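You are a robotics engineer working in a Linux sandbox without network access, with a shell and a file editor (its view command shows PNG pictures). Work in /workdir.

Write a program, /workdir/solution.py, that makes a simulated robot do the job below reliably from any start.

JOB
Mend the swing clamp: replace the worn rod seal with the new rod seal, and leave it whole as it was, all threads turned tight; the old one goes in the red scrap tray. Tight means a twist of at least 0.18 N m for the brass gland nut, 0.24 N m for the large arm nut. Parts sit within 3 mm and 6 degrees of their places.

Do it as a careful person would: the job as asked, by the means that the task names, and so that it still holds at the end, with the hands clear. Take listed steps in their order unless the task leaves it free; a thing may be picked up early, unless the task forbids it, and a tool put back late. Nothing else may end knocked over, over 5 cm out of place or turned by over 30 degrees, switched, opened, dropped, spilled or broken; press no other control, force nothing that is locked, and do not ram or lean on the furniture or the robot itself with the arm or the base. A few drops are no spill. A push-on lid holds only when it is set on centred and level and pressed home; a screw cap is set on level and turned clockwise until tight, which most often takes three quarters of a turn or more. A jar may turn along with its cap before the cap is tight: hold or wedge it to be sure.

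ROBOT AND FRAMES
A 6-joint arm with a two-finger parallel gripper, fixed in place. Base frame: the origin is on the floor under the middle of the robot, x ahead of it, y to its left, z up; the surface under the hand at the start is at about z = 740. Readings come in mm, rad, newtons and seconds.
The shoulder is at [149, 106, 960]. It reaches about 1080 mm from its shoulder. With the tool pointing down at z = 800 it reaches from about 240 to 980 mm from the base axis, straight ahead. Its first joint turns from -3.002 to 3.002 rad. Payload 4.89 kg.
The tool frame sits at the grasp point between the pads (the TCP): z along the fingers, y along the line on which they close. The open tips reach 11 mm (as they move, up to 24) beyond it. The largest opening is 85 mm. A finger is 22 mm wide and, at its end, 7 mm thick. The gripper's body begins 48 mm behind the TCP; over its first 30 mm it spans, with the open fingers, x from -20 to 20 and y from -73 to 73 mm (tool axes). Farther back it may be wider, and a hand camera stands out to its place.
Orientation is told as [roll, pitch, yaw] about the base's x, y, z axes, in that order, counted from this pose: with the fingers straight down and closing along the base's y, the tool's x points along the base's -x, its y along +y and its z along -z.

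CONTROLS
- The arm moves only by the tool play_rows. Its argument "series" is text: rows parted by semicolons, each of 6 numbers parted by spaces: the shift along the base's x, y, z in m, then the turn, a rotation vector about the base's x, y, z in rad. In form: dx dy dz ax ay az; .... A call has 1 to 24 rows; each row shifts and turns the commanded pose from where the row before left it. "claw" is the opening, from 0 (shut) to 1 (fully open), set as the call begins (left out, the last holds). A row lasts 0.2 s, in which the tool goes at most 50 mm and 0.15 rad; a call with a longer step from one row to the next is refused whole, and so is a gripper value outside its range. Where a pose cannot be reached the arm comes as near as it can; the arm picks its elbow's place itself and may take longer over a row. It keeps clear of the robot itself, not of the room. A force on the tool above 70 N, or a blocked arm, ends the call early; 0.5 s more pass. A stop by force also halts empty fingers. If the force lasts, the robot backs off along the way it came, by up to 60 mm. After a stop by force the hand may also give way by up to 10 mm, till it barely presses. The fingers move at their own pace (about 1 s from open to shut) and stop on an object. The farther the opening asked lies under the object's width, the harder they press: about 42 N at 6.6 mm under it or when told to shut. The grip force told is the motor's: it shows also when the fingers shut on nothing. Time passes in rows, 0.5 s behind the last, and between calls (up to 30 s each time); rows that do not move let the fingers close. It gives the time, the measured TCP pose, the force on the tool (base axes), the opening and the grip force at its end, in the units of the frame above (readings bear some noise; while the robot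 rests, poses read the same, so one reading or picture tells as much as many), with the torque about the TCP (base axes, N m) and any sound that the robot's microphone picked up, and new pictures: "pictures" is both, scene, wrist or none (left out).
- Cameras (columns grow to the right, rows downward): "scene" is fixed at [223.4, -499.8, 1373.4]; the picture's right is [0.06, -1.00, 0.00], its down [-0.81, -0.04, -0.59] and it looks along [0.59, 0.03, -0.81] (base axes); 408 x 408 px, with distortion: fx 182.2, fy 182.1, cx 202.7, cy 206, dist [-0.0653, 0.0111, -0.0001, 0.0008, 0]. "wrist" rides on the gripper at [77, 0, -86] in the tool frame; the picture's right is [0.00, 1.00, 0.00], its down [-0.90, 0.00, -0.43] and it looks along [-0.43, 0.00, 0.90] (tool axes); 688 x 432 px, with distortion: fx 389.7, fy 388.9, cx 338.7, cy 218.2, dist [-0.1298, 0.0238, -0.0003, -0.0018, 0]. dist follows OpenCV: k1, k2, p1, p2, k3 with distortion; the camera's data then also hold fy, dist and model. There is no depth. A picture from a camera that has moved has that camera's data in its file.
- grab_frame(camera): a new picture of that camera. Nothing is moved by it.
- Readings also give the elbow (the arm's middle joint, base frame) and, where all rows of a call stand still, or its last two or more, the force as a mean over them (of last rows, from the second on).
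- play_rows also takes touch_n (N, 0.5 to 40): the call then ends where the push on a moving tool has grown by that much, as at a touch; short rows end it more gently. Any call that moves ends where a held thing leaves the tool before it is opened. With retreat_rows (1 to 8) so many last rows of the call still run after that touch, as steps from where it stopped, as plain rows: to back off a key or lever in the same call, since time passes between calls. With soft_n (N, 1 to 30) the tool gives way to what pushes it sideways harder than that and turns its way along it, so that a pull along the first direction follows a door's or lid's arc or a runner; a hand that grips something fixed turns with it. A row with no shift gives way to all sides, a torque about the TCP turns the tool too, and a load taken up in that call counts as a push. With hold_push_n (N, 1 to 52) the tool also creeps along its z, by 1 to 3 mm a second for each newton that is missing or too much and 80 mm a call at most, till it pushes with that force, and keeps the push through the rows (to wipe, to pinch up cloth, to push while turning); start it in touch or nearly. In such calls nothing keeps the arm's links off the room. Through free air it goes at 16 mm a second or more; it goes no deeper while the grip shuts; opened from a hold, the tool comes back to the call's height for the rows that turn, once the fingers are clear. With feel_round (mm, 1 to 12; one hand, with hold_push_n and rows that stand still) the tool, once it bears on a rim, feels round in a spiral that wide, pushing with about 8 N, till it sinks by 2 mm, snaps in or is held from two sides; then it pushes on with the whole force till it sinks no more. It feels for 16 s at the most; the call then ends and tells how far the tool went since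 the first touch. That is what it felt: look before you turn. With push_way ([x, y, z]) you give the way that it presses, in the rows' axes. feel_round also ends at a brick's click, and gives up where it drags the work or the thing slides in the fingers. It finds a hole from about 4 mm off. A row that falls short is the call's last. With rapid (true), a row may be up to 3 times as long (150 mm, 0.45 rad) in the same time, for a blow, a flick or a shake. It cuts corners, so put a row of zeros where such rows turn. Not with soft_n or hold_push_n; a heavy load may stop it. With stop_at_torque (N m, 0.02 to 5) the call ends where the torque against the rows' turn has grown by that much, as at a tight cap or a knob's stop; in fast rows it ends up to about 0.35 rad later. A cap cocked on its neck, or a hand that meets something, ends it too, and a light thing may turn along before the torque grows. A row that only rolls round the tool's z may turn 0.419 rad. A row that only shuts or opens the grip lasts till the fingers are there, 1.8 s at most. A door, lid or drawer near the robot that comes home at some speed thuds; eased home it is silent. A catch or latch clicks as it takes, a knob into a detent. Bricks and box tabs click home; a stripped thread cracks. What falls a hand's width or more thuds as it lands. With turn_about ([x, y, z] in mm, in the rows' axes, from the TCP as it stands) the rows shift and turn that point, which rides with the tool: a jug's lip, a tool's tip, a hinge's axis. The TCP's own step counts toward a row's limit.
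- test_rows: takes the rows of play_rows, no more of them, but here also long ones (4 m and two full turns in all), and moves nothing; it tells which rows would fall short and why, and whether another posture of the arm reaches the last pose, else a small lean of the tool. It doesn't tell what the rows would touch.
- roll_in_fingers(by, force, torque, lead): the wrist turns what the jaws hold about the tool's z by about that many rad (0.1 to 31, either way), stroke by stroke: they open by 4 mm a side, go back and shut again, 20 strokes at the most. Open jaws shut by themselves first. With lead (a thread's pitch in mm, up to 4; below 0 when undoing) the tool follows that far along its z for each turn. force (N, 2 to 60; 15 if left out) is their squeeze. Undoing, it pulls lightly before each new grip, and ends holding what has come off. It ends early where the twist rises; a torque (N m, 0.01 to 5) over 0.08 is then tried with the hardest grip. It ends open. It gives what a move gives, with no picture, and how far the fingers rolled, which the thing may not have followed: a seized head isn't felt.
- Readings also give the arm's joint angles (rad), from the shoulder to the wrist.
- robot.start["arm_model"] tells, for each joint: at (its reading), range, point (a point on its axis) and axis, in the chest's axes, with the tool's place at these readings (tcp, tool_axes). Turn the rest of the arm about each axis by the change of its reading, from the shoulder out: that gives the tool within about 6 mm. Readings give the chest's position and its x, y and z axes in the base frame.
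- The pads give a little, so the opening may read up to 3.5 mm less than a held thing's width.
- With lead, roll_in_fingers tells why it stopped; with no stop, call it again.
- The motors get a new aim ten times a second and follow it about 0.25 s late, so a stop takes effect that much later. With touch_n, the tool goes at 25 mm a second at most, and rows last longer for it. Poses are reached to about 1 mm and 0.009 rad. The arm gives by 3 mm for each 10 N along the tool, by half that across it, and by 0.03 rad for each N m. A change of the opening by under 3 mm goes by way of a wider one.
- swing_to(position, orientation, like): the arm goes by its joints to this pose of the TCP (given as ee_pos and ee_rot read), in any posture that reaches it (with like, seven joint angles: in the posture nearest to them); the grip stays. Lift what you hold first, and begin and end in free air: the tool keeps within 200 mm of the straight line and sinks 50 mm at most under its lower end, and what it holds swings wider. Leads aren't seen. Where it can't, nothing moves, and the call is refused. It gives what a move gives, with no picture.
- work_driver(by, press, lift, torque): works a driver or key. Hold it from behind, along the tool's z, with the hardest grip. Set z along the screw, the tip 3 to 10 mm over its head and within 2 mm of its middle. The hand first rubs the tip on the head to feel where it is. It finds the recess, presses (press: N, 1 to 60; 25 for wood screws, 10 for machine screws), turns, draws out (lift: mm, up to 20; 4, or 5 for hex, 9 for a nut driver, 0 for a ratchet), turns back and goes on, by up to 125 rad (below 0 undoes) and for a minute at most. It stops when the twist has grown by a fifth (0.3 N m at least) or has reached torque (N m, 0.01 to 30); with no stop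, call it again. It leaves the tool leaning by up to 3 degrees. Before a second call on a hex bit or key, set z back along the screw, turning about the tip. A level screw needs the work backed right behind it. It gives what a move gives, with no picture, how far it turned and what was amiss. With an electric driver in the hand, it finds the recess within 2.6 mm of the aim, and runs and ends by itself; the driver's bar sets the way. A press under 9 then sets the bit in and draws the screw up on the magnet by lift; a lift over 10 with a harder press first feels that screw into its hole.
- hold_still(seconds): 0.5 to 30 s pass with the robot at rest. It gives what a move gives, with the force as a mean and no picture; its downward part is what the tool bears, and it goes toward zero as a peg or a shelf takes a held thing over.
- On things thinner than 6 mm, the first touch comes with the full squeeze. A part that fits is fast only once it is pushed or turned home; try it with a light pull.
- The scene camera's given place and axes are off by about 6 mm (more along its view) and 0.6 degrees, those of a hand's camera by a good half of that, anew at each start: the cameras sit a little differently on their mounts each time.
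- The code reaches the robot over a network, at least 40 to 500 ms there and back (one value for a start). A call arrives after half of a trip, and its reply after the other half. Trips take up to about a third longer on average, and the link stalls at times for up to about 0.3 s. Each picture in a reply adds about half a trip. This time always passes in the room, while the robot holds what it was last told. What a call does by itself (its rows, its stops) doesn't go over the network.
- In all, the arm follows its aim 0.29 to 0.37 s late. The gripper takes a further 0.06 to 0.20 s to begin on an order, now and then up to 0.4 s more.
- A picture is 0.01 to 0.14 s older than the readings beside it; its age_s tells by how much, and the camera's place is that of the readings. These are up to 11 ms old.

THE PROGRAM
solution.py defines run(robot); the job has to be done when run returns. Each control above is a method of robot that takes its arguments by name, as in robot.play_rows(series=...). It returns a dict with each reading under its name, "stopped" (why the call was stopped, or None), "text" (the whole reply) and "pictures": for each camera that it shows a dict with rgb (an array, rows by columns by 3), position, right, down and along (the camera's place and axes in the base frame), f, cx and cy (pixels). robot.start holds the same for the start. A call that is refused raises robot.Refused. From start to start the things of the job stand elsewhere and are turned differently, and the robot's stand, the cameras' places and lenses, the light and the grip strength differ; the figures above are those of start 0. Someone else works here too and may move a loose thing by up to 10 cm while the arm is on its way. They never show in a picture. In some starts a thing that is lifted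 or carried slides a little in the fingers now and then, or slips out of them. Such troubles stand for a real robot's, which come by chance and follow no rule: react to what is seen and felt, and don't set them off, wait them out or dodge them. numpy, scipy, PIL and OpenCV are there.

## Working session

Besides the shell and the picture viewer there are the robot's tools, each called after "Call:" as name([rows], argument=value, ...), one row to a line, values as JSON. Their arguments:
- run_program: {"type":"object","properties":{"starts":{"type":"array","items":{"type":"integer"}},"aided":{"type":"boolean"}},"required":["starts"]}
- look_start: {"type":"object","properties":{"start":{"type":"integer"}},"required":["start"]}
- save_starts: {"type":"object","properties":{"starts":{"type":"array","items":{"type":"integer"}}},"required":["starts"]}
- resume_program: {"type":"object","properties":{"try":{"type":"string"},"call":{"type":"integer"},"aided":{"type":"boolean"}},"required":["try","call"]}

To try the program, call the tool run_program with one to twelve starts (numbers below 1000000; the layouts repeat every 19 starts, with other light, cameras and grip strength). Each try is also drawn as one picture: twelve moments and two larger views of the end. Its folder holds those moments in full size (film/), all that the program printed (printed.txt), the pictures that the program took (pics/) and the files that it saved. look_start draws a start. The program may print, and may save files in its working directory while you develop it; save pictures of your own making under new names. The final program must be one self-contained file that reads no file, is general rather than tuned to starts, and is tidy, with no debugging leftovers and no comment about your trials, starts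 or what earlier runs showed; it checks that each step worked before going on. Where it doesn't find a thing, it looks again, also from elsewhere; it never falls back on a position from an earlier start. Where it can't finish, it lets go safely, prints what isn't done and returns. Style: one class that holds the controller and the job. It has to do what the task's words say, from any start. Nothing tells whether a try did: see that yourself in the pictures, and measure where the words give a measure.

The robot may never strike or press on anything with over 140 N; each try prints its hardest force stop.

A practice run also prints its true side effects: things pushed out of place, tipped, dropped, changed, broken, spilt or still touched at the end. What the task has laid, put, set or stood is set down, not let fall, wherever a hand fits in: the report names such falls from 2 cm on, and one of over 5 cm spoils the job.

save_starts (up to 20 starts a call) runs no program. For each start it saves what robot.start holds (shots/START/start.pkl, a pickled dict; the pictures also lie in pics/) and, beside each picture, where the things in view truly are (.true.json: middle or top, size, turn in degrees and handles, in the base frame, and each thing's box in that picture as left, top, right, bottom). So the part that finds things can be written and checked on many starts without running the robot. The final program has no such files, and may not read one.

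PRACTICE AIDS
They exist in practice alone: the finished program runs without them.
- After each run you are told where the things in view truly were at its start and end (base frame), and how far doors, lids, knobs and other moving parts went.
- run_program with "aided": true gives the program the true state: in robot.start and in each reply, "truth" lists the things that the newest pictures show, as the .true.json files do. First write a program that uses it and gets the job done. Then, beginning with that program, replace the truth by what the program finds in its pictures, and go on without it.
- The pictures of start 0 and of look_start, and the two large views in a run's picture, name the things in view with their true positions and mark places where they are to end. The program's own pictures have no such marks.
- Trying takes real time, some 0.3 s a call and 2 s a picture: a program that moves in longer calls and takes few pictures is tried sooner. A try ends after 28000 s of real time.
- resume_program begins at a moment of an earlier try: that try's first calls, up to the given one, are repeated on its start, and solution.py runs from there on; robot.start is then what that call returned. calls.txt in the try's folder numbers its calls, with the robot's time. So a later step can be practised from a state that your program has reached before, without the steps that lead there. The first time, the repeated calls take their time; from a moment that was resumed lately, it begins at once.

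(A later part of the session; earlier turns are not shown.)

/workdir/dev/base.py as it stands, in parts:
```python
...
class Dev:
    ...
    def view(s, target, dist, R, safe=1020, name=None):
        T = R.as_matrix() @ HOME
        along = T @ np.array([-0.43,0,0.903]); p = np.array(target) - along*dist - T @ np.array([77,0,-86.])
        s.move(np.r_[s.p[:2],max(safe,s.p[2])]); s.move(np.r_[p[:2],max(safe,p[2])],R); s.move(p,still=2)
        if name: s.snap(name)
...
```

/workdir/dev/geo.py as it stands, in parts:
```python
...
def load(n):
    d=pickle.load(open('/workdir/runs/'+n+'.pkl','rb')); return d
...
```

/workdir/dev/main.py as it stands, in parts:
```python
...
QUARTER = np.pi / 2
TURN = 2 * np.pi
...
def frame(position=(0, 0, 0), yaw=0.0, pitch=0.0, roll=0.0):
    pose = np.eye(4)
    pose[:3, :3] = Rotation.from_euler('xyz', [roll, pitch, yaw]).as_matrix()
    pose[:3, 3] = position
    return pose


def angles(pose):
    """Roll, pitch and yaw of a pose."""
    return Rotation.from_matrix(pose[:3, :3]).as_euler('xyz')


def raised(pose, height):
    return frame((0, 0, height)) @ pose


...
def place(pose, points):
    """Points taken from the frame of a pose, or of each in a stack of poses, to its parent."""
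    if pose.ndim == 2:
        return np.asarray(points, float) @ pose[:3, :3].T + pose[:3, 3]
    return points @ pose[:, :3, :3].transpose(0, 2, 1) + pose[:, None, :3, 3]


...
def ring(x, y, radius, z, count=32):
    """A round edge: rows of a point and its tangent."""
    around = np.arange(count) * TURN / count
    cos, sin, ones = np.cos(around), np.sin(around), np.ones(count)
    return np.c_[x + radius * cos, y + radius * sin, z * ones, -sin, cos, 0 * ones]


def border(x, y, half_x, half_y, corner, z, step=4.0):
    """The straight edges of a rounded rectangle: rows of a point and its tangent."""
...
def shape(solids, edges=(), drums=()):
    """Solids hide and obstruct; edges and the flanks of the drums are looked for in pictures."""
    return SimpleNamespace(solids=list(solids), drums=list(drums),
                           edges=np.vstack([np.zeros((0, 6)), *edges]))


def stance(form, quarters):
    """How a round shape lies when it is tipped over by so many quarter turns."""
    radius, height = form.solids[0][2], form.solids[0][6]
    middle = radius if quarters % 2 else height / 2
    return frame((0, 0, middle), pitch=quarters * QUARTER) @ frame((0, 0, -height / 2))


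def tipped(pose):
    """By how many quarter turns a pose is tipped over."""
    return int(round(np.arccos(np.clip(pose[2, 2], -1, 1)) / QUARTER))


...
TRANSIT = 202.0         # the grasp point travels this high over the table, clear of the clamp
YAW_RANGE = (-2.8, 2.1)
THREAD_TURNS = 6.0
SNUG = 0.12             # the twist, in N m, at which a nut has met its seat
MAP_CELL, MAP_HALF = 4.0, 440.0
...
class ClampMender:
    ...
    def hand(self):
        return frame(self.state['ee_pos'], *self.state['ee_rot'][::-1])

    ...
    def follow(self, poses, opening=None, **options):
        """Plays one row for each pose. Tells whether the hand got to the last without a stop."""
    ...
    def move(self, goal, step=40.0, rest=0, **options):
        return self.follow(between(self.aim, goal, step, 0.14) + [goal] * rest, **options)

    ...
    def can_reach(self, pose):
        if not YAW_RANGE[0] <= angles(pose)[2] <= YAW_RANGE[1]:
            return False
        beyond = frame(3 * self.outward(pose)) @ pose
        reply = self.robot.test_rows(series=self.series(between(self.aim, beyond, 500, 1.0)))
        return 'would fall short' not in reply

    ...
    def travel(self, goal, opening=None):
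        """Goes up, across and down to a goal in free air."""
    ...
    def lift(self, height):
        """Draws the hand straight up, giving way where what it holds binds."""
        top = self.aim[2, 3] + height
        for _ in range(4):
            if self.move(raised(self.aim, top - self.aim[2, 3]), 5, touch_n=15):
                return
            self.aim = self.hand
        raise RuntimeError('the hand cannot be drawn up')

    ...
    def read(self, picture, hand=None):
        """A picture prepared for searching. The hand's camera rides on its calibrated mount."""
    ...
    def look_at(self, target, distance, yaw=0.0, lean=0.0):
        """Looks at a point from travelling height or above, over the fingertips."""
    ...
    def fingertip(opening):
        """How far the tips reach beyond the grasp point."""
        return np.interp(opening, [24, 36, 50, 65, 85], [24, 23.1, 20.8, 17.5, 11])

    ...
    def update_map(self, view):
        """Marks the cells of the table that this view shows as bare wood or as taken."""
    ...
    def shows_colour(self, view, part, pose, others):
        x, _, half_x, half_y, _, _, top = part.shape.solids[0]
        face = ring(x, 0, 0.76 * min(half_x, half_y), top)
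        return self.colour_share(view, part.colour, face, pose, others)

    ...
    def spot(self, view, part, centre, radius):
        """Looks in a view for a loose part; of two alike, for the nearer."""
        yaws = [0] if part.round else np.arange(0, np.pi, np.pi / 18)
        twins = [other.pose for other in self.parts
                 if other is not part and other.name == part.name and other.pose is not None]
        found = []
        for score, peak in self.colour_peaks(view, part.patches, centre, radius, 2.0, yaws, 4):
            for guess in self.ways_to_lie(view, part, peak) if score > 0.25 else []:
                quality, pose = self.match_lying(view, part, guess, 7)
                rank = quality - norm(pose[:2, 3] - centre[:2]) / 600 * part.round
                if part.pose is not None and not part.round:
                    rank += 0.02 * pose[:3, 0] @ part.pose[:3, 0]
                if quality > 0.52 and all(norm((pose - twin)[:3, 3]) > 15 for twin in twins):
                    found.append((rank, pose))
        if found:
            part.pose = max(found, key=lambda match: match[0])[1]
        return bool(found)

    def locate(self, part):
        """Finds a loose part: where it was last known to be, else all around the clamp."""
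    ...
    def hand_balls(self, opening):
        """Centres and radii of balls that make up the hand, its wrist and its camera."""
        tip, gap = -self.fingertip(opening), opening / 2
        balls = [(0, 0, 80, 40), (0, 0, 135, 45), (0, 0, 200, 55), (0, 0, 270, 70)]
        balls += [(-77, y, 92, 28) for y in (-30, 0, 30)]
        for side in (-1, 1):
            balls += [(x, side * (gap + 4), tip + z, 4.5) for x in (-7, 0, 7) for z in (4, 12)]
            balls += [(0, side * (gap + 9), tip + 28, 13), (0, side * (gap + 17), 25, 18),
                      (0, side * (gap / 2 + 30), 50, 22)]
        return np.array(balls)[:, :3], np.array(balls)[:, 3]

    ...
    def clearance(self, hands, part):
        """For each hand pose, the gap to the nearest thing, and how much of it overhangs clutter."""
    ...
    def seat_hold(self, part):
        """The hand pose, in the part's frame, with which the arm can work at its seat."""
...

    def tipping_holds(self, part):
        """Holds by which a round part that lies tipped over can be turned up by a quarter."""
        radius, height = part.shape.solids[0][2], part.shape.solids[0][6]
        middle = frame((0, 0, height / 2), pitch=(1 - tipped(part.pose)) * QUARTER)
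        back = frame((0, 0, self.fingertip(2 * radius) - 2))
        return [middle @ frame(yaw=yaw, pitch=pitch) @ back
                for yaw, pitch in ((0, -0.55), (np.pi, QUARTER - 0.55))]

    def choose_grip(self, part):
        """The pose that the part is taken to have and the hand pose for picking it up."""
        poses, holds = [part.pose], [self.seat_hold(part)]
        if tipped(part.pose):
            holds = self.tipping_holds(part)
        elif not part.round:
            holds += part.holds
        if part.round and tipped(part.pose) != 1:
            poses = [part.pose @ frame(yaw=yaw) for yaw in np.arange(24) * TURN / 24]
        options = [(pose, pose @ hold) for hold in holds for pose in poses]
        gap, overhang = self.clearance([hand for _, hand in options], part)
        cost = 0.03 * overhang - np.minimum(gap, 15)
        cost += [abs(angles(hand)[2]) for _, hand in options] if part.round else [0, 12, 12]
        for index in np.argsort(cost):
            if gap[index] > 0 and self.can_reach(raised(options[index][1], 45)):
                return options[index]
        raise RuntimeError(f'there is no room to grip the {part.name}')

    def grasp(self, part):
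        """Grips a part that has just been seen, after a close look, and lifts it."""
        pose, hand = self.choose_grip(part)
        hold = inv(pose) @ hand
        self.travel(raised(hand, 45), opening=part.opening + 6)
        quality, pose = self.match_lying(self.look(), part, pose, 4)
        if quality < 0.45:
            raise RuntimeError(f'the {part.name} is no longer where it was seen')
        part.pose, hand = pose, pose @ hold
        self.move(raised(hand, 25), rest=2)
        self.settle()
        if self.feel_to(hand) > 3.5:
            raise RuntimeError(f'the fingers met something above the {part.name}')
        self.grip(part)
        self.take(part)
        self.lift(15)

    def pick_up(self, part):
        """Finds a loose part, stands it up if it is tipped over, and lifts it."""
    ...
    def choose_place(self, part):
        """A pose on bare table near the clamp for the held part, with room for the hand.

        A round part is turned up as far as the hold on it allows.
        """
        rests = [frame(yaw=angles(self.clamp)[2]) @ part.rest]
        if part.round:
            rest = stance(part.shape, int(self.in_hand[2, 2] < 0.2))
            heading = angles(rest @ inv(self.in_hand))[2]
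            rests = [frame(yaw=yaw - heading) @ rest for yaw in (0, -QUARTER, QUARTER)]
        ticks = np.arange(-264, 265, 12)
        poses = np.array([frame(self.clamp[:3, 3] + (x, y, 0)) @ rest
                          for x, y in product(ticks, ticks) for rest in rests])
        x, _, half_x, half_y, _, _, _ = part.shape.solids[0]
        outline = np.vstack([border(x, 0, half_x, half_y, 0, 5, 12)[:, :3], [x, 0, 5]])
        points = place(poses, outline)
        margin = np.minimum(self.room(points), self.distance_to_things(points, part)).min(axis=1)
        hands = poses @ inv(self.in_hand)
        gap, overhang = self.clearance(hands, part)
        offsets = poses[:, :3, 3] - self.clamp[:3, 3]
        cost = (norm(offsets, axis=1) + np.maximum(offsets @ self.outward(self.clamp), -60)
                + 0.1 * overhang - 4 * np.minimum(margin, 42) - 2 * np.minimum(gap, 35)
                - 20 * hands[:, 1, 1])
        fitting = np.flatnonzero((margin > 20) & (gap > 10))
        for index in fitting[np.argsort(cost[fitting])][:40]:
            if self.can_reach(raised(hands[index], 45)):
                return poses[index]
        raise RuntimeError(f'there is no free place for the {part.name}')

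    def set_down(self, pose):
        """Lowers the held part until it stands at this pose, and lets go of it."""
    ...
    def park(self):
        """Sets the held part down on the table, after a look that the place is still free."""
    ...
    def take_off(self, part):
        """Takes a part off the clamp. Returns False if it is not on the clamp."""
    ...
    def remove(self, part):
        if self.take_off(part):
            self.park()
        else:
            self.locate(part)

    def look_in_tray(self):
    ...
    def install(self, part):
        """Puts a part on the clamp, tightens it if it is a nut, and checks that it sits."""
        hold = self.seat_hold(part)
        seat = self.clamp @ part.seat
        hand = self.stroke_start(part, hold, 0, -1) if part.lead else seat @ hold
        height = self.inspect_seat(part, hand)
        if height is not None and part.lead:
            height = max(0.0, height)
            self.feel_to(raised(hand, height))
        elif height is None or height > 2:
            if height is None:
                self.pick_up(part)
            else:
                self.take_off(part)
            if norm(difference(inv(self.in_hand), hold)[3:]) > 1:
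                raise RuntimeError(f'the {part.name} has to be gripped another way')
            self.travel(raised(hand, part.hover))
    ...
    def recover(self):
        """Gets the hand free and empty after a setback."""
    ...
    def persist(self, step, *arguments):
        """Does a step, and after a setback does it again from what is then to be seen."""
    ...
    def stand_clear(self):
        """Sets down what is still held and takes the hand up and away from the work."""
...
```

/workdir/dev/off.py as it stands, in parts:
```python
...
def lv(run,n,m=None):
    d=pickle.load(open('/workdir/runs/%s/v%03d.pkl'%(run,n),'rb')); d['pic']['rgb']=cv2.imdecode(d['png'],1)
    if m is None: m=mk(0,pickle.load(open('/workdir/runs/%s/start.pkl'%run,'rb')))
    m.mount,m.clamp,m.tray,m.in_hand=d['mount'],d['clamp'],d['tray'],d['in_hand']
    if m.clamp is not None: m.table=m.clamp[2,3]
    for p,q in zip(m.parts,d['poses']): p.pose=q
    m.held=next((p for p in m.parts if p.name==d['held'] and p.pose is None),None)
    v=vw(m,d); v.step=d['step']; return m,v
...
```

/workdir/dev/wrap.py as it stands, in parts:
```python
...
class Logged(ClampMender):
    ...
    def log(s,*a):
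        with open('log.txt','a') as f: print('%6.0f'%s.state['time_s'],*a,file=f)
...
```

View /workdir/pics/m.png

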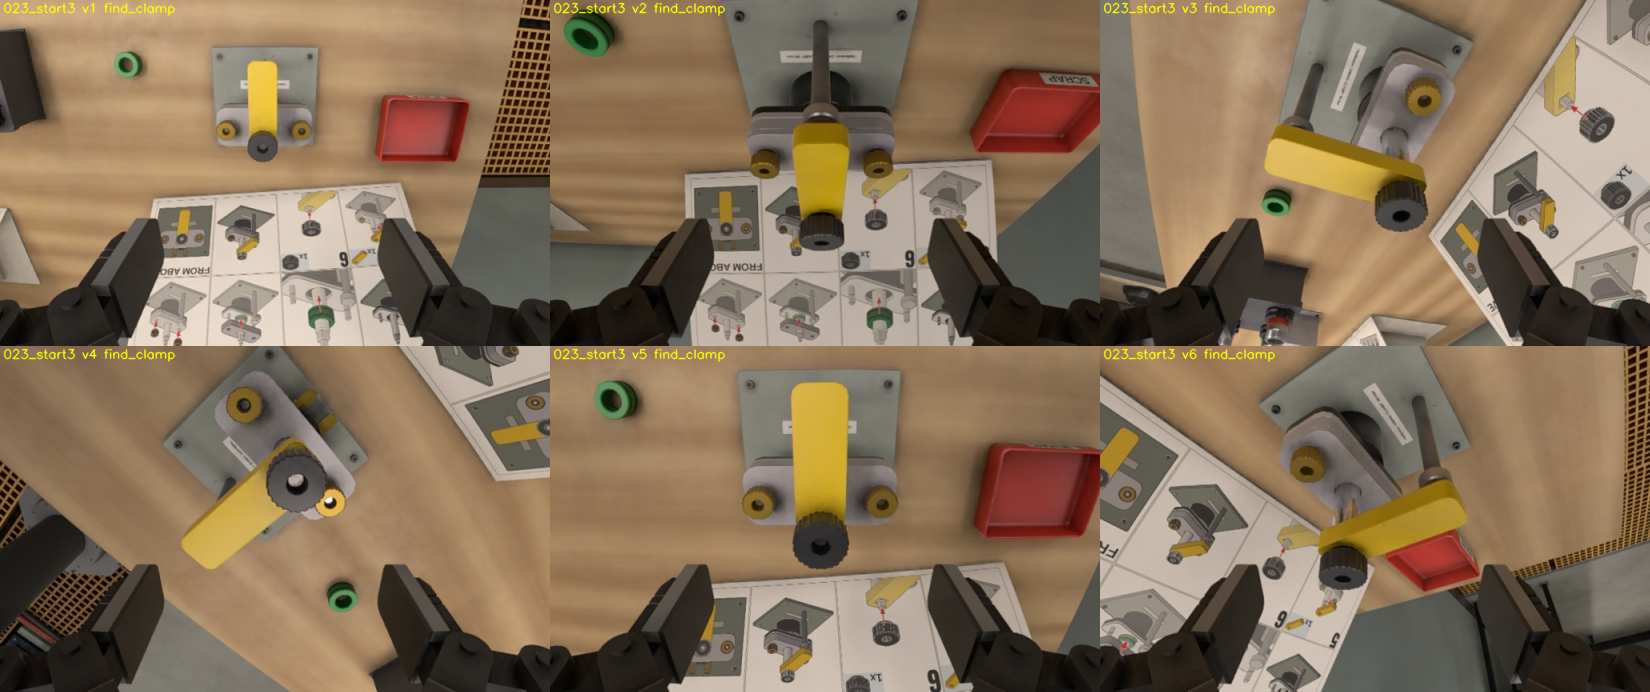

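View /workdir/pics/card.png

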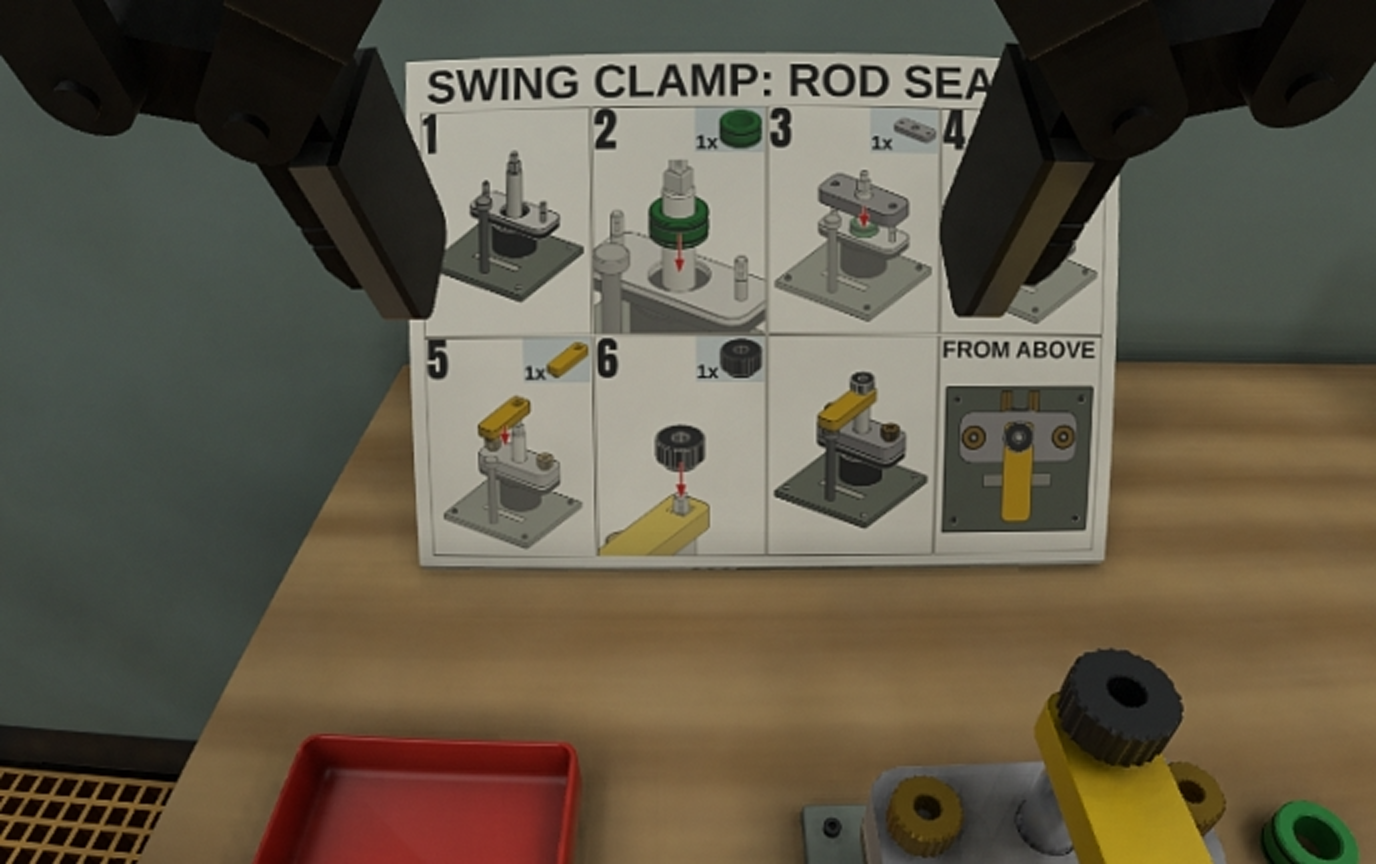

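```bash
cd /workdir; python3 - <<'E'
import re
p='dev/main.py'; s=open(p).read()
s=s.replace("""        face = ring(x, 0, 0.76 * min(half_x, half_y), top)
""","""        face = ring(x, 0, 0.76 * min(half_x, half_y), top / 2 if tipped(pose) else top)
""")
open(p,'w').write(s)
E
cat > dev/wrap_drop.py <<'E'


class Dropper(Logged):
    def let_fall(s,label,hand,moving=None):
        """Deliberate drop, to test the recovery."""
        s.log('DROP',label,s.held.name)
        s.travel(hand)
        part=s.held; s.held=None
        if moving is not None: s.move(moving,opening=part.opening+10)
        else: s.follow([s.aim]*2,opening=part.opening+10)
        part.pose,part.fallen=s.hand@s.in_hand,True
        s.recover()
    def truth_of(s,part):
        s.log('TRUTH',[(t['name'],t['centre'],t['yaw'],t['tilt']) for t in s.state.get('truth') or [] if t['name']==part.name])
    def spot(s,view,part,*a):
        r=super().spot(view,part,*a); s.log('  SPOT',part.name,r,None if not r else (place(part.pose,(0,0,9)),part.pose[:3,2]),[(t['centre'],t['yaw'],t['tilt']) for t in view.truth or [] if t['name']==part.name]); return r
    def regain(s,part):
        try: s.persist(s.pick_up,part); return True
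        except RuntimeError as e:
            s.log('FAILED',e); return False
    def test(s,part):
        c=s.clamp[:3,3]
        free=s.choose_place(part)[:3,3]
        pose=frame(free+(0,0,35),0,pitch=1.05+angles(s.in_hand)[1]*0)
        s.let_fall('side',frame(free+(-20,0,50),0,pitch=1.1))
        last=free.copy()
        for yaw,lean in ((0,0.3),(1.2,0.3),(-1.5,0.5)):
            s.look_at(last,200,yaw,lean); s.truth_of(part)
        if not s.regain(part): return
        s.let_fall('moving',frame(c+(-150,-60,202)),frame(c+(-150,100,202)))
        if not s.regain(part): return
        s.let_fall('on clamp',frame(c+(-45,50,202)))
        if not s.regain(part): return
        s.park()
    def mend(s):
        s.persist(s.find_clamp); s.persist(s.find_loose_things)
        if s.clamp[1,3]>-200:
            s.take_off(s.arm_nut); s.test(s.arm_nut)
            s.recover(); s.pick_up(s.new_seal); s.test(s.new_seal)
        else:
            s.remove(s.arm_nut); s.remove(s.arm); s.take_off(s.gland_nuts[1]); s.test(s.gland_nuts[1])
        s.stand_clear()
Logged=Dropper
E
cat dev/main.py dev/wrap.py dev/wrap_drop.py > solution.py; python3 -c "import solution"
```

```text
(no output)
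```

Call:
run_program(starts=[3,4], aided=true)

```text
start 3: the program crashed; ended at 152 s after 65 calls; force stops 1, the hardest at 92 N; side effects: cl cap is still touched; picture: runs/024_start3/film.png
truly, at the start (base frame, mm): new rod seal middle [765.0, -367.0, 749.0], turned 164.0 degrees; gland plate middle [840.0, -170.0, 815.0], turned -90.0 degrees; clamp arm middle [805.0, -170.0, 871.0], turned -90.0 degrees; brass gland nut middle [840.0, -216.0, 833.0], turned -90.0 degrees; large arm nut middle [840.0, -170.0, 893.0], turned -90.0 degrees; scrap top [860.0, 70.0, 744.0], turned -90.0 degrees
truly, at the end (base frame, mm): new rod seal middle [765.0, -367.0, 749.0], turned 164.0 degrees; gland plate middle [840.0, -170.0, 815.0], turned -90.0 degrees; clamp arm middle [805.0, -171.0, 871.0], turned -88.0 degrees; brass gland nut middle [840.0, -216.0, 833.0], turned -90.0 degrees; large arm nut middle [631.0, -126.0, 840.0], turned 140.0 degrees; red scrap tray middle [860.0, 70.0, 755.0], turned -90.0 degrees; leaflet middle [1068.0, -145.0, 873.0], turned -86.0 degrees; yellow-ringed chuck middle [735.0, -555.0, 803.0], turned 0.0 degrees
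Traceback (most recent call last):
  File "solution.py", line 1267, in run
    m.mend()
    ~~~~~~^^
  File "solution.py", line 1305, in mend
    s.take_off(s.arm_nut); s.test(s.arm_nut)
                           ~~~~~~^^^^^^^^^^^
  File "solution.py", line 1292, in test
    s.let_fall('side',frame(free+(-20,0,50),0,pitch=1.1))
    ~~~~~~~~~~^^^^^^^^^^^^^^^^^^^^^^^^^^^^^^^^^^^^^^^^^^^
  File "solution.py", line 1274, in let_fall
    s.travel(hand)
    ~~~~~~~~^^^^^^
  File "solution.py", line 362, in travel
    raise RuntimeError('the hand was stopped on its way')
RuntimeError: the hand was stopped on its way

start 4: the program crashed; ended at 361 s after 169 calls; force stops 1, the hardest at 72 N; side effects: cl nut1 is still touched; picture: runs/024_start4/film.png
truly, at the start (base frame, mm): new rod seal middle [672.0, -392.0, 749.0], turned -174.0 degrees; gland plate middle [840.0, -220.0, 815.0], turned -90.0 degrees; clamp arm middle [805.0, -220.0, 871.0], turned -90.0 degrees; scrap top [860.0, 20.0, 744.0], turned -90.0 degrees
truly, at the end (base frame, mm): new rod seal middle [672.0, -392.0, 749.0], turned -174.0 degrees; gland plate middle [840.0, -220.0, 815.0], turned -90.0 degrees; clamp arm middle [709.0, -87.0, 748.0], turned -91.0 degrees; brass gland nut middle [648.0, -266.0, 785.0], turned -38.0 degrees; large arm nut middle [684.0, -173.0, 750.0], turned 157.0 degrees; scrap top [860.0, 20.0, 744.0], turned -90.0 degrees; red scrap tray middle [860.0, 20.0, 755.0], turned -90.0 degrees; red-ringed chuck middle [815.0, -605.0, 803.0], turned -90.0 degrees
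Traceback (most recent call last):
  File "solution.py", line 1267, in run
    m.mend()
    ~~~~~~^^
  File "solution.py", line 1308, in mend
    s.remove(s.arm_nut); s.remove(s.arm); s.take_off(s.gland_nuts[1]); s.test(s.gland_nuts[1])
                                                                       ~~~~~~^^^^^^^^^^^^^^^^^
  File "solution.py", line 1292, in test
    s.let_fall('side',frame(free+(-20,0,50),0,pitch=1.1))
    ~~~~~~~~~~^^^^^^^^^^^^^^^^^^^^^^^^^^^^^^^^^^^^^^^^^^^
  File "solution.py", line 1274, in let_fall
    s.travel(hand)
    ~~~~~~~~^^^^^^
  File "solution.py", line 363, in travel
    self.settle()
    ~~~~~~~~~~~^^
  File "solution.py", line 326, in settle
    raise RuntimeError('the hand is blocked')
RuntimeError: the hand is blocked
```

View /workdir/runs/024_start3/film.png

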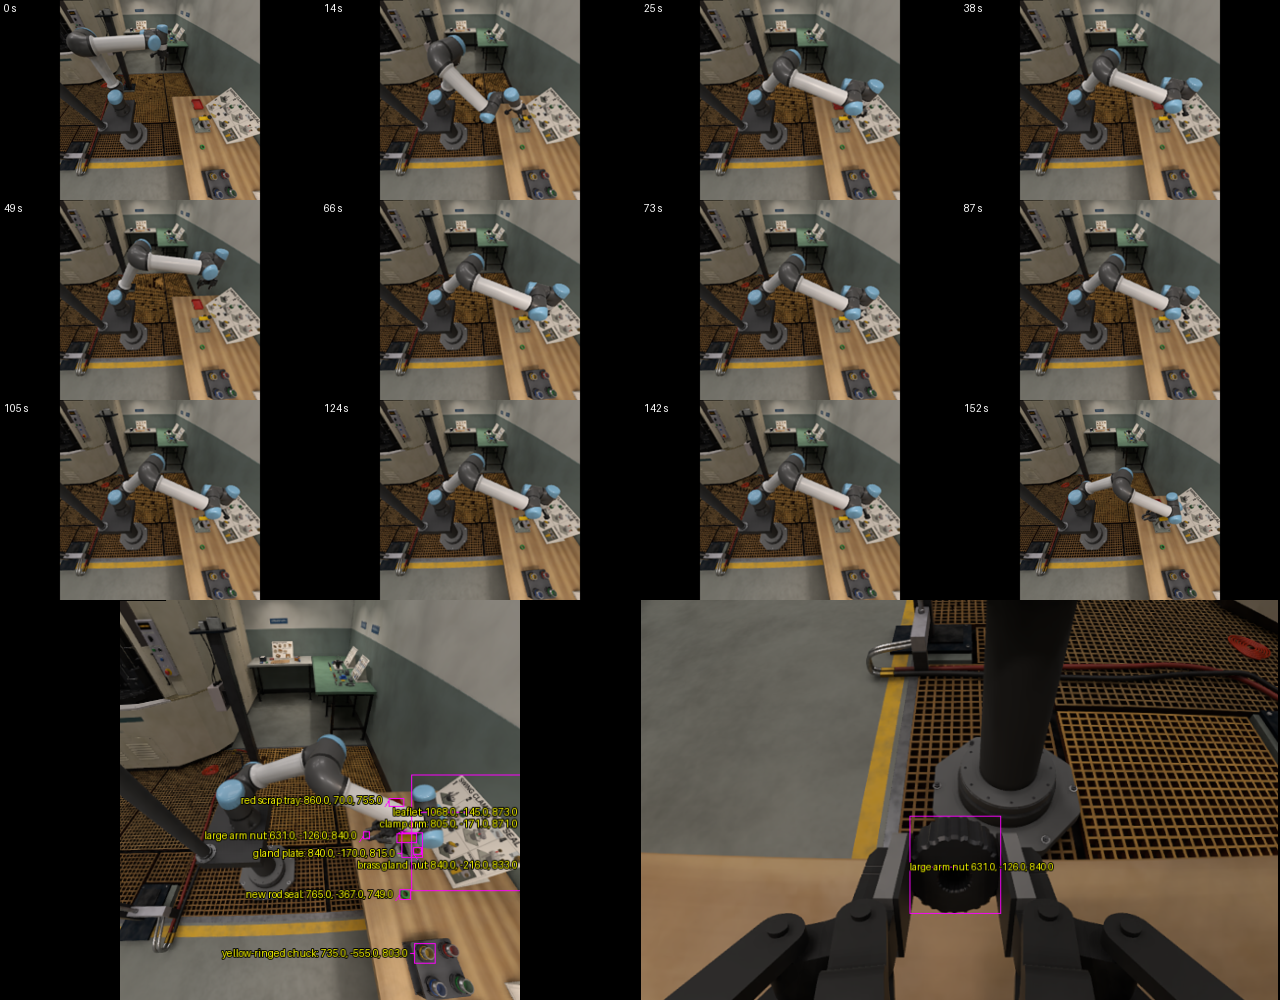

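```bash
cd /workdir; tail -4 runs/024_start3/moves.txt; tail -4 runs/024_start4/moves.txt; tail -8 runs/024_start3/calls.txt | cut -c1-200;  tail -12 runs/024_start4/calls.txt | cut -c1-200
```

```text
   144 4 None {'touch_n': 6} aim [ 839.87 -170.18  931.86] [0.   0.   2.06] err [-0.27  0.68  1.24 -1.77 -0.93 -5.19] F [-1.3, 0.2, -1.2] M [-0.04, 0.0, 0.01] w 29.5 g 36.6  
   145 2 None {'touch_n': 15} aim [ 839.87 -170.18  940.39] [0.   0.   2.06] err [-0.07  0.88  1.11 -1.77 -0.93 -5.19] F [-0.9, -0.1, -0.9] M [-0.01, -0.02, 0.01] w 29.5 g 37.1  
   150 23 None {} aim [ 651.87 -134.18  942.39] [0.  1.1 0. ] err [ 0.03  1.08  0.41 -3.15  3.01 -2.76] F [0.7, 0.2, -1.0] M [0.0, 0.0, -0.01] w 29.5 g 36.2  
   152 9 None {} aim [ 651.2 -128.9  842.3] [-0.06  1.04 -0.03] err [0. 0. 0. 0. 0. 0.] F [1.2, -2.7, -3.4] M [0.05, 0.23, -0.13] w 29.5 g 36.5 stopped in row 7: the force on the tool passed its limit at  
   356 13 None {} aim [ 663.86 -268.23  941.99] [-0.09  0.99 -0.08] err [-0.86 -3.57  0.61 -2.28  2.74  0.4 ] F [1.1, 0.2, -0.1] M [0.0, -0.01, 0.0] w 22.0 g 36.2  
   359 9 None {} aim [ 663.86 -268.23  789.99] [0.  1.1 0. ] err [ 1.14 -2.27  2.11 -0.93 -8.   -3.22] F [-0.51, -0.18, 1.16] M [-0.06, -0.28, 0.03] w 22.0 g 35.5  
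   360 3 None {} aim [ 663.86 -268.23  789.99] [0.  1.1 0. ] err [-0.36 -1.07  2.61  2.31 -6.99  2.55] F [-1.52, -0.96, 4.44] M [-0.08, -0.75, 0.11] w 22.0 g 35.8  
   361 3 None {} aim [ 664.7 -272.1  817.5] [ 0.02  0.97 -0.  ] err [0. 0. 0. 0. 0. 0.] F [-9.7, 0.9, 12.4] M [-0.09, -1.35, 0.05] w 22.0 g 36.0 stopped in row 2: the force on the tool passed its limit at  
58 136.7 s play_rows
59 142.0 s play_rows
60 143.5 s play_rows
61 144.6 s play_rows
62 144.9 s test_rows
63 145.0 s test_rows
64 150.3 s play_rows
65 152.1 s play_rows
158 349.1 s play_rows
159 350.6 s play_rows
160 351.5 s play_rows
161 351.8 s test_rows
162 351.9 s test_rows
163 351.9 s test_rows
164 352.0 s test_rows
165 353.1 s play_rows
166 356.5 s play_rows
167 358.9 s play_rows
168 360.2 s play_rows
169 361.2 s play_rows
```

```bash
cd /workdir/dev; python3 - <<'E'
from off import *
s=pickle.load(open('../shots/0/start.pkl','rb'))
for k,v in s['arm_model'].items(): print(k,v)
print(s['ee_pos'],[ (k,s[k]) for k in s if k.startswith('chest')])
E
```

```text
at [-0.69743, 0.1501, 0.0, 1.59296, 1.74376, 1.57149, -0.69743]
range [[-2.96706, 2.96706], [-1.65806, 1.95477], [0.0, 0.0], [0.03491, 2.86234], [-1.15192, 4.76475], [-2.96706, 2.96706], [-3.05433, 3.05433]]
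point [[60.0, 0.0, 0.0], [148.6, 105.8, 0.0], [148.6, 105.8, 0.0], [113.2, -35.5, 420.2], [409.2, -283.5, 353.0], [490.8, -186.1, 353.0], [567.5, -250.5, 253.1]]
axis [[0.0, 0.0, 1.0], [0.6422, 0.7665, 0.0], [0.0, 0.0, 0.0], [0.6422, 0.7665, 0.0], [-0.6422, -0.7665, 0.0], [-0.7665, 0.6422, -0.0006], [0.0, -0.0009, -1.0]]
slides [False, False, False, False, False, False, False]
tcp [567.5, -250.6, 111.0]
tool_axes [[-1.0, 0.0, 0.0], [0.0, 1.0, -0.0009], [0.0, -0.0009, -1.0]]
[567.3, -250.8, 1070.9] [('chest position', [-0.0, -0.0, 960.1]), ('chest axes', [[1.0, -0.0004, 0.0], [0.0004, 1.0, 0.0], [0.0, 0.0, 1.0]])]
```

```bash
cd /workdir; python3 - <<'E'
p='dev/main.py'; s=open(p).read()
def rep(a,b):
    global s
    assert s.count(a)==1,(s.count(a),a); s=s.replace(a,b)
rep("""def tipped(pose):
    \"\"\"By how many quarter turns a pose is tipped over.\"\"\"
    return int(round(np.arccos(np.clip(pose[2, 2], -1, 1)) / QUARTER))
""","""def tipped(pose, less=0.0):
    \"\"\"By how many quarter turns a pose is tipped over, after an angle has been taken off.\"\"\"
    return int(round((np.arccos(np.clip(pose[2, 2], -1, 1)) - less) / QUARTER))
""")
rep("""YAW_RANGE = (-2.8, 2.1)
""","""YAW_RANGE = (-2.8, 2.1)
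PITCH_RANGE = (-0.55, 0.8)
""")
rep("balls = [(0, 0, 80, 40), (0, 0, 135, 45), (0, 0, 200, 55), (0, 0, 270, 70)]","balls = [(0, 0, 80, 40), (0, 0, 135, 45), (0, 0, 190, 50), (0, 0, 250, 100)]")
rep("if quality > 0.52 and all(norm((pose - twin)[:3, 3]) > 15 for twin in twins):","if quality > 0.52 and all(norm((pose - twin)[:2, 3]) > 15 for twin in twins):")
a=s.index("    def tipping_holds"); b=s.index("    def grasp(")
s=s[:a]+'''    def tipping_holds(self, part):
        """Holds on a round part that lies tipped over.

        By the first it can be turned up by a quarter; the others only take it to a roomier place.
        """
        radius, height = part.shape.solids[0][2], part.shape.solids[0][6]
        middle = frame((0, 0, height / 2), pitch=-tipped(part.pose) * QUARTER)
        back = frame((0, 0, self.fingertip(2 * radius) - 2))
        return [middle @ frame(yaw=yaw, pitch=pitch) @ back
                for yaw, pitch in ((np.pi, PITCH_RANGE[0]), (np.pi, 0), (0, 0))]

    def choose_grip(self, part):
        """The pose that the part is taken to have and the hand pose for picking it up."""
        poses, holds = [part.pose], [self.seat_hold(part)]
        if tipped(part.pose):
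            holds = self.tipping_holds(part)
        elif not part.round:
            holds += part.holds
        if part.round and tipped(part.pose) != 1:
            poses = [part.pose @ frame(yaw=yaw) for yaw in np.arange(24) * TURN / 24]
        options = [(pose, pose @ hold) for hold in holds for pose in poses]
        gap, overhang = self.clearance([hand for _, hand in options], part)
        cost = 0.03 * overhang - np.minimum(gap, 15)
        cost += [abs(angles(hand)[2]) for _, hand in options]
        cost[len(poses):] += 15
        for index in np.argsort(cost):
            if gap[index] > 0 and self.can_reach(raised(options[index][1], 45)):
                return options[index]
        raise RuntimeError(f'there is no room to grip the {part.name}')

'''+s[b:]
rep("""            rest = stance(part.shape, int(self.in_hand[2, 2] < 0.2))
            heading = angles(rest @ inv(self.in_hand))[2]
            rests = [frame(yaw=yaw - heading) @ rest for yaw in (0, -QUARTER, QUARTER)]
""","""            rest = stance(part.shape, tipped(self.in_hand, 0.45))
            _, pitch, heading = angles(rest @ inv(self.in_hand))
            rest = frame(pitch=min(0.0, PITCH_RANGE[1] - pitch)) @ frame(yaw=-heading) @ rest
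            yaws = (-QUARTER, QUARTER) if tipped(self.in_hand) else (-QUARTER, 0, QUARTER)
            rests = [frame(yaw=yaw) @ rest for yaw in yaws]
""")
rep("""        x, _, half_x, half_y, _, _, _ = part.shape.solids[0]
        outline = np.vstack([border(x, 0, half_x, half_y, 0, 5, 12)[:, :3], [x, 0, 5]])
""","""        x, _, half_x, half_y, _, _, top = part.shape.solids[0]
        outline = np.vstack([border(x, 0, half_x, half_y, 0, top / 2, 12)[:, :3], [x, 0, top / 2]])
""")
rep("""        if self.take_off(part):
            self.park()
        else:
            self.locate(part)
""","""        if not self.take_off(part):
            self.pick_up(part)
        self.park()
""")
rep("""        if height is not None and part.lead:
            height = max(0.0, height)
""","""        if height is not None and part.lead and height < (THREAD_TURNS - 1) * part.lead:
            height = max(0.0, height)
""")
rep("""        for _ in range(4):
            self.locate(part)""","""        for _ in range(5):
            self.locate(part)""")
open(p,'w').write(s)
E
cd dev; python3 - <<'E'
from off import *
m,v=lv('023_start3',12)
m.update_map(v)
for n in (8,9,10): m2,v2=lv('023_start3',n); m.update_map(v2)
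m.can_reach=lambda p: YAW_RANGE[0]<=angles(p)[2]<=YAW_RANGE[1]
m.held=None
for part in (m.arm_nut,m.gland_nuts[0],m.new_seal):
  keep=part.pose
  for q,yaw in ((1,0),(1,1.5),(1,3),(1,-1.5),(2,0),(0,0)):
    part.pose=frame((690,-150,m.table),yaw)@stance(part.shape,q)
    pose,hand=m.choose_grip(part)
    a=pose[:3,2]
    m.in_hand=inv(hand)@pose; m.held=part; part.pose=None
    p=m.choose_place(part); h=p@inv(m.in_hand)
    print(part.name,q,yaw,'axis',a,'hand',hand[:3,3],angles(hand),'-> part',p[:3,3],p[:3,2],'hand',h[:3,3],angles(h))
  part.pose=keep
E
```

```text
large arm nut 1 0 axis [1. 0. 0.] hand [ 690.   -150.    777.07] [0. 0. 0.] -> part [791.91 -40.23 755.64] [ 0. -1.  0.] hand [791.91 -50.23 777.07] [ 0.    0.   -1.57]
large arm nut 1 1.5 axis [0.07 1.   0.  ] hand [ 690.79 -138.83  773.91] [ 0.   -0.55 -1.64] -> part [ 671.91 -158.23  739.84] [-0.   -0.22  0.98] hand [ 671.91 -145.05  764.53] [0.   0.8  1.57]
large arm nut 1 3 axis [-0.99  0.14  0.  ] hand [ 678.91 -148.42  773.91] [ 0.   -0.55 -0.14] -> part [ 671.91 -158.23  739.84] [-0.   -0.22  0.98] hand [ 671.91 -145.05  764.53] [0.   0.8  1.57]
large arm nut 1 -1.5 axis [ 0.07 -1.    0.  ] hand [ 690.79 -161.17  773.91] [-0.   -0.55  1.64] -> part [ 671.91 -158.23  739.84] [-0.   -0.22  0.98] hand [ 671.91 -145.05  764.53] [0.   0.8  1.57]
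large arm nut 2 0 axis [ 0.  0. -1.] hand [ 687.1  -160.82  768.11] [-0.   -0.55  1.31] -> part [ 671.91 -151.94  757.45] [-0.   -0.98 -0.22] hand [ 671.91 -146.32  770.19] [-0.    0.8   1.57]
large arm nut 0 0 axis [0. 0. 1.] hand [ 690.   -150.    766.84] [ 0.    0.   -0.04] -> part [ 683.91 -122.23  739.84] [0. 0. 1.] hand [ 683.91 -122.23  766.84] [ 0.  0. -0.]
brass gland nut 1 0 axis [1. 0. 0.] hand [ 690.   -150.    773.64] [0. 0. 0.] -> part [791.91 -41.23 751.64] [ 0. -1.  0.] hand [791.91 -50.23 773.64] [ 0.    0.   -1.57]
brass gland nut 1 1.5 axis [0.07 1.   0.  ] hand [ 690.81 -138.53  770.4 ] [ 0.   -0.55 -1.64] -> part [ 671.91 -158.23  739.84] [-0.   -0.22  0.98] hand [ 671.91 -144.42  763.95] [0.   0.8  1.57]
brass gland nut 1 3 axis [-0.99  0.14  0.  ] hand [ 678.62 -148.38  770.4 ] [ 0.   -0.55 -0.14] -> part [ 671.91 -158.23  739.84] [-0.   -0.22  0.98] hand [ 671.91 -144.42  763.95] [0.   0.8  1.57]
brass gland nut 1 -1.5 axis [ 0.07 -1.    0.  ] hand [ 690.81 -161.47  770.4 ] [-0.   -0.55  1.64] -> part [ 671.91 -158.23  739.84] [-0.   -0.22  0.98] hand [ 671.91 -144.42  763.95] [0.   0.8  1.57]
brass gland nut 2 0 axis [ 0.  0. -1.] hand [ 687.02 -161.11  767.6 ] [-0.   -0.55  1.31] -> part [ 671.91 -140.04  753.33] [-0.   -0.98 -0.22] hand [ 671.91 -133.03  766.68] [-0.    0.8   1.57]
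brass gland nut 0 0 axis [0. 0. 1.] hand [ 690.   -150.    766.84] [0. 0. 0.] -> part [ 683.91 -206.23  739.84] [0. 0. 1.] hand [ 683.91 -206.23  766.84] [0. 0. 0.]
new rod seal 1 0 axis [1. 0. 0.] hand [ 690.   -150.    778.94] [0. 0. 0.] -> part [791.91 -41.23 757.84] [ 0. -1.  0.] hand [791.91 -50.23 778.94] [ 0.    0.   -1.57]
new rod seal 1 1.5 axis [0.07 1.   0.  ] hand [ 690.78 -139.    775.83] [ 0.   -0.55 -1.64] -> part [ 659.91 -170.23  739.84] [-0.   -0.22  0.98] hand [ 659.91 -157.07  763.32] [0.   0.8  1.57]
new rod seal 1 3 axis [-0.99  0.14  0.  ] hand [ 679.08 -148.44  775.83] [ 0.   -0.55 -0.14] -> part [ 659.91 -170.23  739.84] [-0.   -0.22  0.98] hand [ 659.91 -157.07  763.32] [0.   0.8  1.57]
new rod seal 1 -1.5 axis [ 0.07 -1.    0.  ] hand [ 690.78 -161.    775.83] [-0.   -0.55  1.64] -> part [ 659.91 -170.23  739.84] [-0.   -0.22  0.98] hand [ 659.91 -157.07  763.32] [0.   0.8  1.57]
new rod seal 2 0 axis [ 0.  0. -1.] hand [ 687.15 -160.65  766.83] [-0.   -0.55  1.31] -> part [ 671.91 -141.39  759.38] [-0.   -0.98 -0.22] hand [ 671.91 -135.04  772.11] [-0.    0.8   1.57]
new rod seal 0 0 axis [0. 0. 1.] hand [ 688.19 -143.24  773.44] [-0.   -0.52 -1.31] -> part [ 683.91 -170.23  739.84] [0. 0. 1.] hand [ 676.91 -170.23  773.44] [-0.   -0.52 -0.  ]
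```

```bash
cd /workdir; python3 - <<'E'
p='dev/wrap_drop.py'; s=open(p).read()
a=s.index("        free=s.choose_place"); b=s.index("        for yaw,lean in")
s=s[:a]+"""        last=c+(-165,-10,0)
        hand=frame(last+(0,20,42),QUARTER,pitch=1.0 if part.lead else 1.0+0.52*0)
        if not part.lead: hand=frame(last+(0,20,45),QUARTER,pitch=0.6)
        s.log('gap',s.clearance([hand],part))
        s.let_fall('side',hand)
"""+s[b:]
s=s.replace("        s.let_fall('moving'","""        s.let_fall('side again',hand)
        if part.lead:
            s.locate(part)
            if tipped(part.pose)==1:
                s.log('FLIP it the wrong way'); h=part.shape.solids[0][6]
                part.pose=part.pose@frame((0,0,h),pitch=np.pi)
                ml=s.match_lying; s.match_lying=lambda v,p,pose,sp:(1,pose)
                try:
                    for _ in range(2):
                        s.grasp(part); q=tipped(s.in_hand,0.45); s.set_down(s.choose_place(part))
                        if not q: break
                        part.pose=part.pose
                except RuntimeError as e: s.log('flip failed',e); s.recover()
                del s.match_lying
                last=part.pose[:3,3].copy(); last[2]=s.table
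                for yaw,lean in ((0,0.3),(1.2,0.3)):
                    s.look_at(last,200,yaw,lean); s.truth_of(part)
        if not s.regain(part): return
        s.let_fall('moving'""")
s=s.replace("""            s.take_off(s.arm_nut); s.test(s.arm_nut)
            s.recover(); s.pick_up(s.new_seal); s.test(s.new_seal)""","""            s.take_off(s.arm_nut); s.test(s.arm_nut)
            s.recover(); s.pick_up(s.new_seal); s.test(s.new_seal)""")
open(p,'w').write(s)
E
cat dev/main.py dev/wrap.py dev/wrap_drop.py > solution.py; python3 -c "import solution"
```

```text
(no output)
```

Call:
run_program(starts=[3,4], aided=true)

```text
start 3: the program ran to its end; ended at 680 s after 429 calls; force stops 0; side effects: none; picture: runs/025_start3/film.png
truly, at the start (base frame, mm): new rod seal middle [765.0, -367.0, 749.0], turned 164.0 degrees; gland plate middle [840.0, -170.0, 815.0], turned -90.0 degrees; clamp arm middle [805.0, -170.0, 871.0], turned -90.0 degrees; brass gland nut middle [840.0, -216.0, 833.0], turned -90.0 degrees; large arm nut middle [840.0, -170.0, 893.0], turned -90.0 degrees; scrap top [860.0, 70.0, 744.0], turned -90.0 degrees
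truly, at the end (base frame, mm): new rod seal middle [685.0, -144.0, 749.0], turned -99.0 degrees; gland plate middle [840.0, -170.0, 815.0], turned -90.0 degrees; clamp arm middle [805.0, -170.0, 871.0], turned -90.0 degrees; brass gland nut middle [840.0, -124.0, 833.0], turned -90.0 degrees; brass gland nut middle [840.0, -216.0, 833.0], turned -90.0 degrees; large arm nut middle [796.0, -120.0, 760.0], turned -10.0 degrees; scrap top [860.0, 70.0, 744.0], turned -90.0 degrees; red scrap tray middle [860.0, 70.0, 755.0], turned -90.0 degrees; leaflet middle [1068.0, -145.0, 873.0], turned -86.0 degrees
Setback: the large arm nut is no longer where it was seen.
Setback: the large arm nut is no longer where it was seen.
Setback: there is no room to grip the large arm nut.
Setback: the large arm nut is no longer where it was seen.
Setback: there is no room to grip the large arm nut.
Setback: the large arm nut was not found.
Setback: the large arm nut is no longer where it was seen.

start 4: the program ran to its end; ended at 440 s after 226 calls; force stops 0; side effects: none; picture: runs/025_start4/film.png
truly, at the start (base frame, mm): new rod seal middle [672.0, -392.0, 749.0], turned -174.0 degrees; gland plate middle [840.0, -220.0, 815.0], turned -90.0 degrees; clamp arm middle [805.0, -220.0, 871.0], turned -90.0 degrees; scrap top [860.0, 20.0, 744.0], turned -90.0 degrees
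truly, at the end (base frame, mm): new rod seal middle [672.0, -392.0, 749.0], turned -174.0 degrees; gland plate middle [840.0, -220.0, 815.0], turned -90.0 degrees; clamp arm middle [711.0, -86.0, 748.0], turned -90.0 degrees; brass gland nut middle [840.0, -174.0, 833.0], turned -90.0 degrees; brass gland nut middle [675.0, -229.0, 751.0], turned 43.0 degrees; large arm nut middle [682.0, -257.0, 750.0], turned 158.0 degrees; scrap top [860.0, 20.0, 744.0], turned -90.0 degrees; red scrap tray middle [860.0, 20.0, 755.0], turned -90.0 degrees
Setback: there is no room to grip the brass gland nut.
Setback: there is no room to grip the brass gland nut.
Setback: there is no room to grip the brass gland nut.
Setback: there is no room to grip the brass gland nut.
Setback: there is no room to grip the brass gland nut.
```

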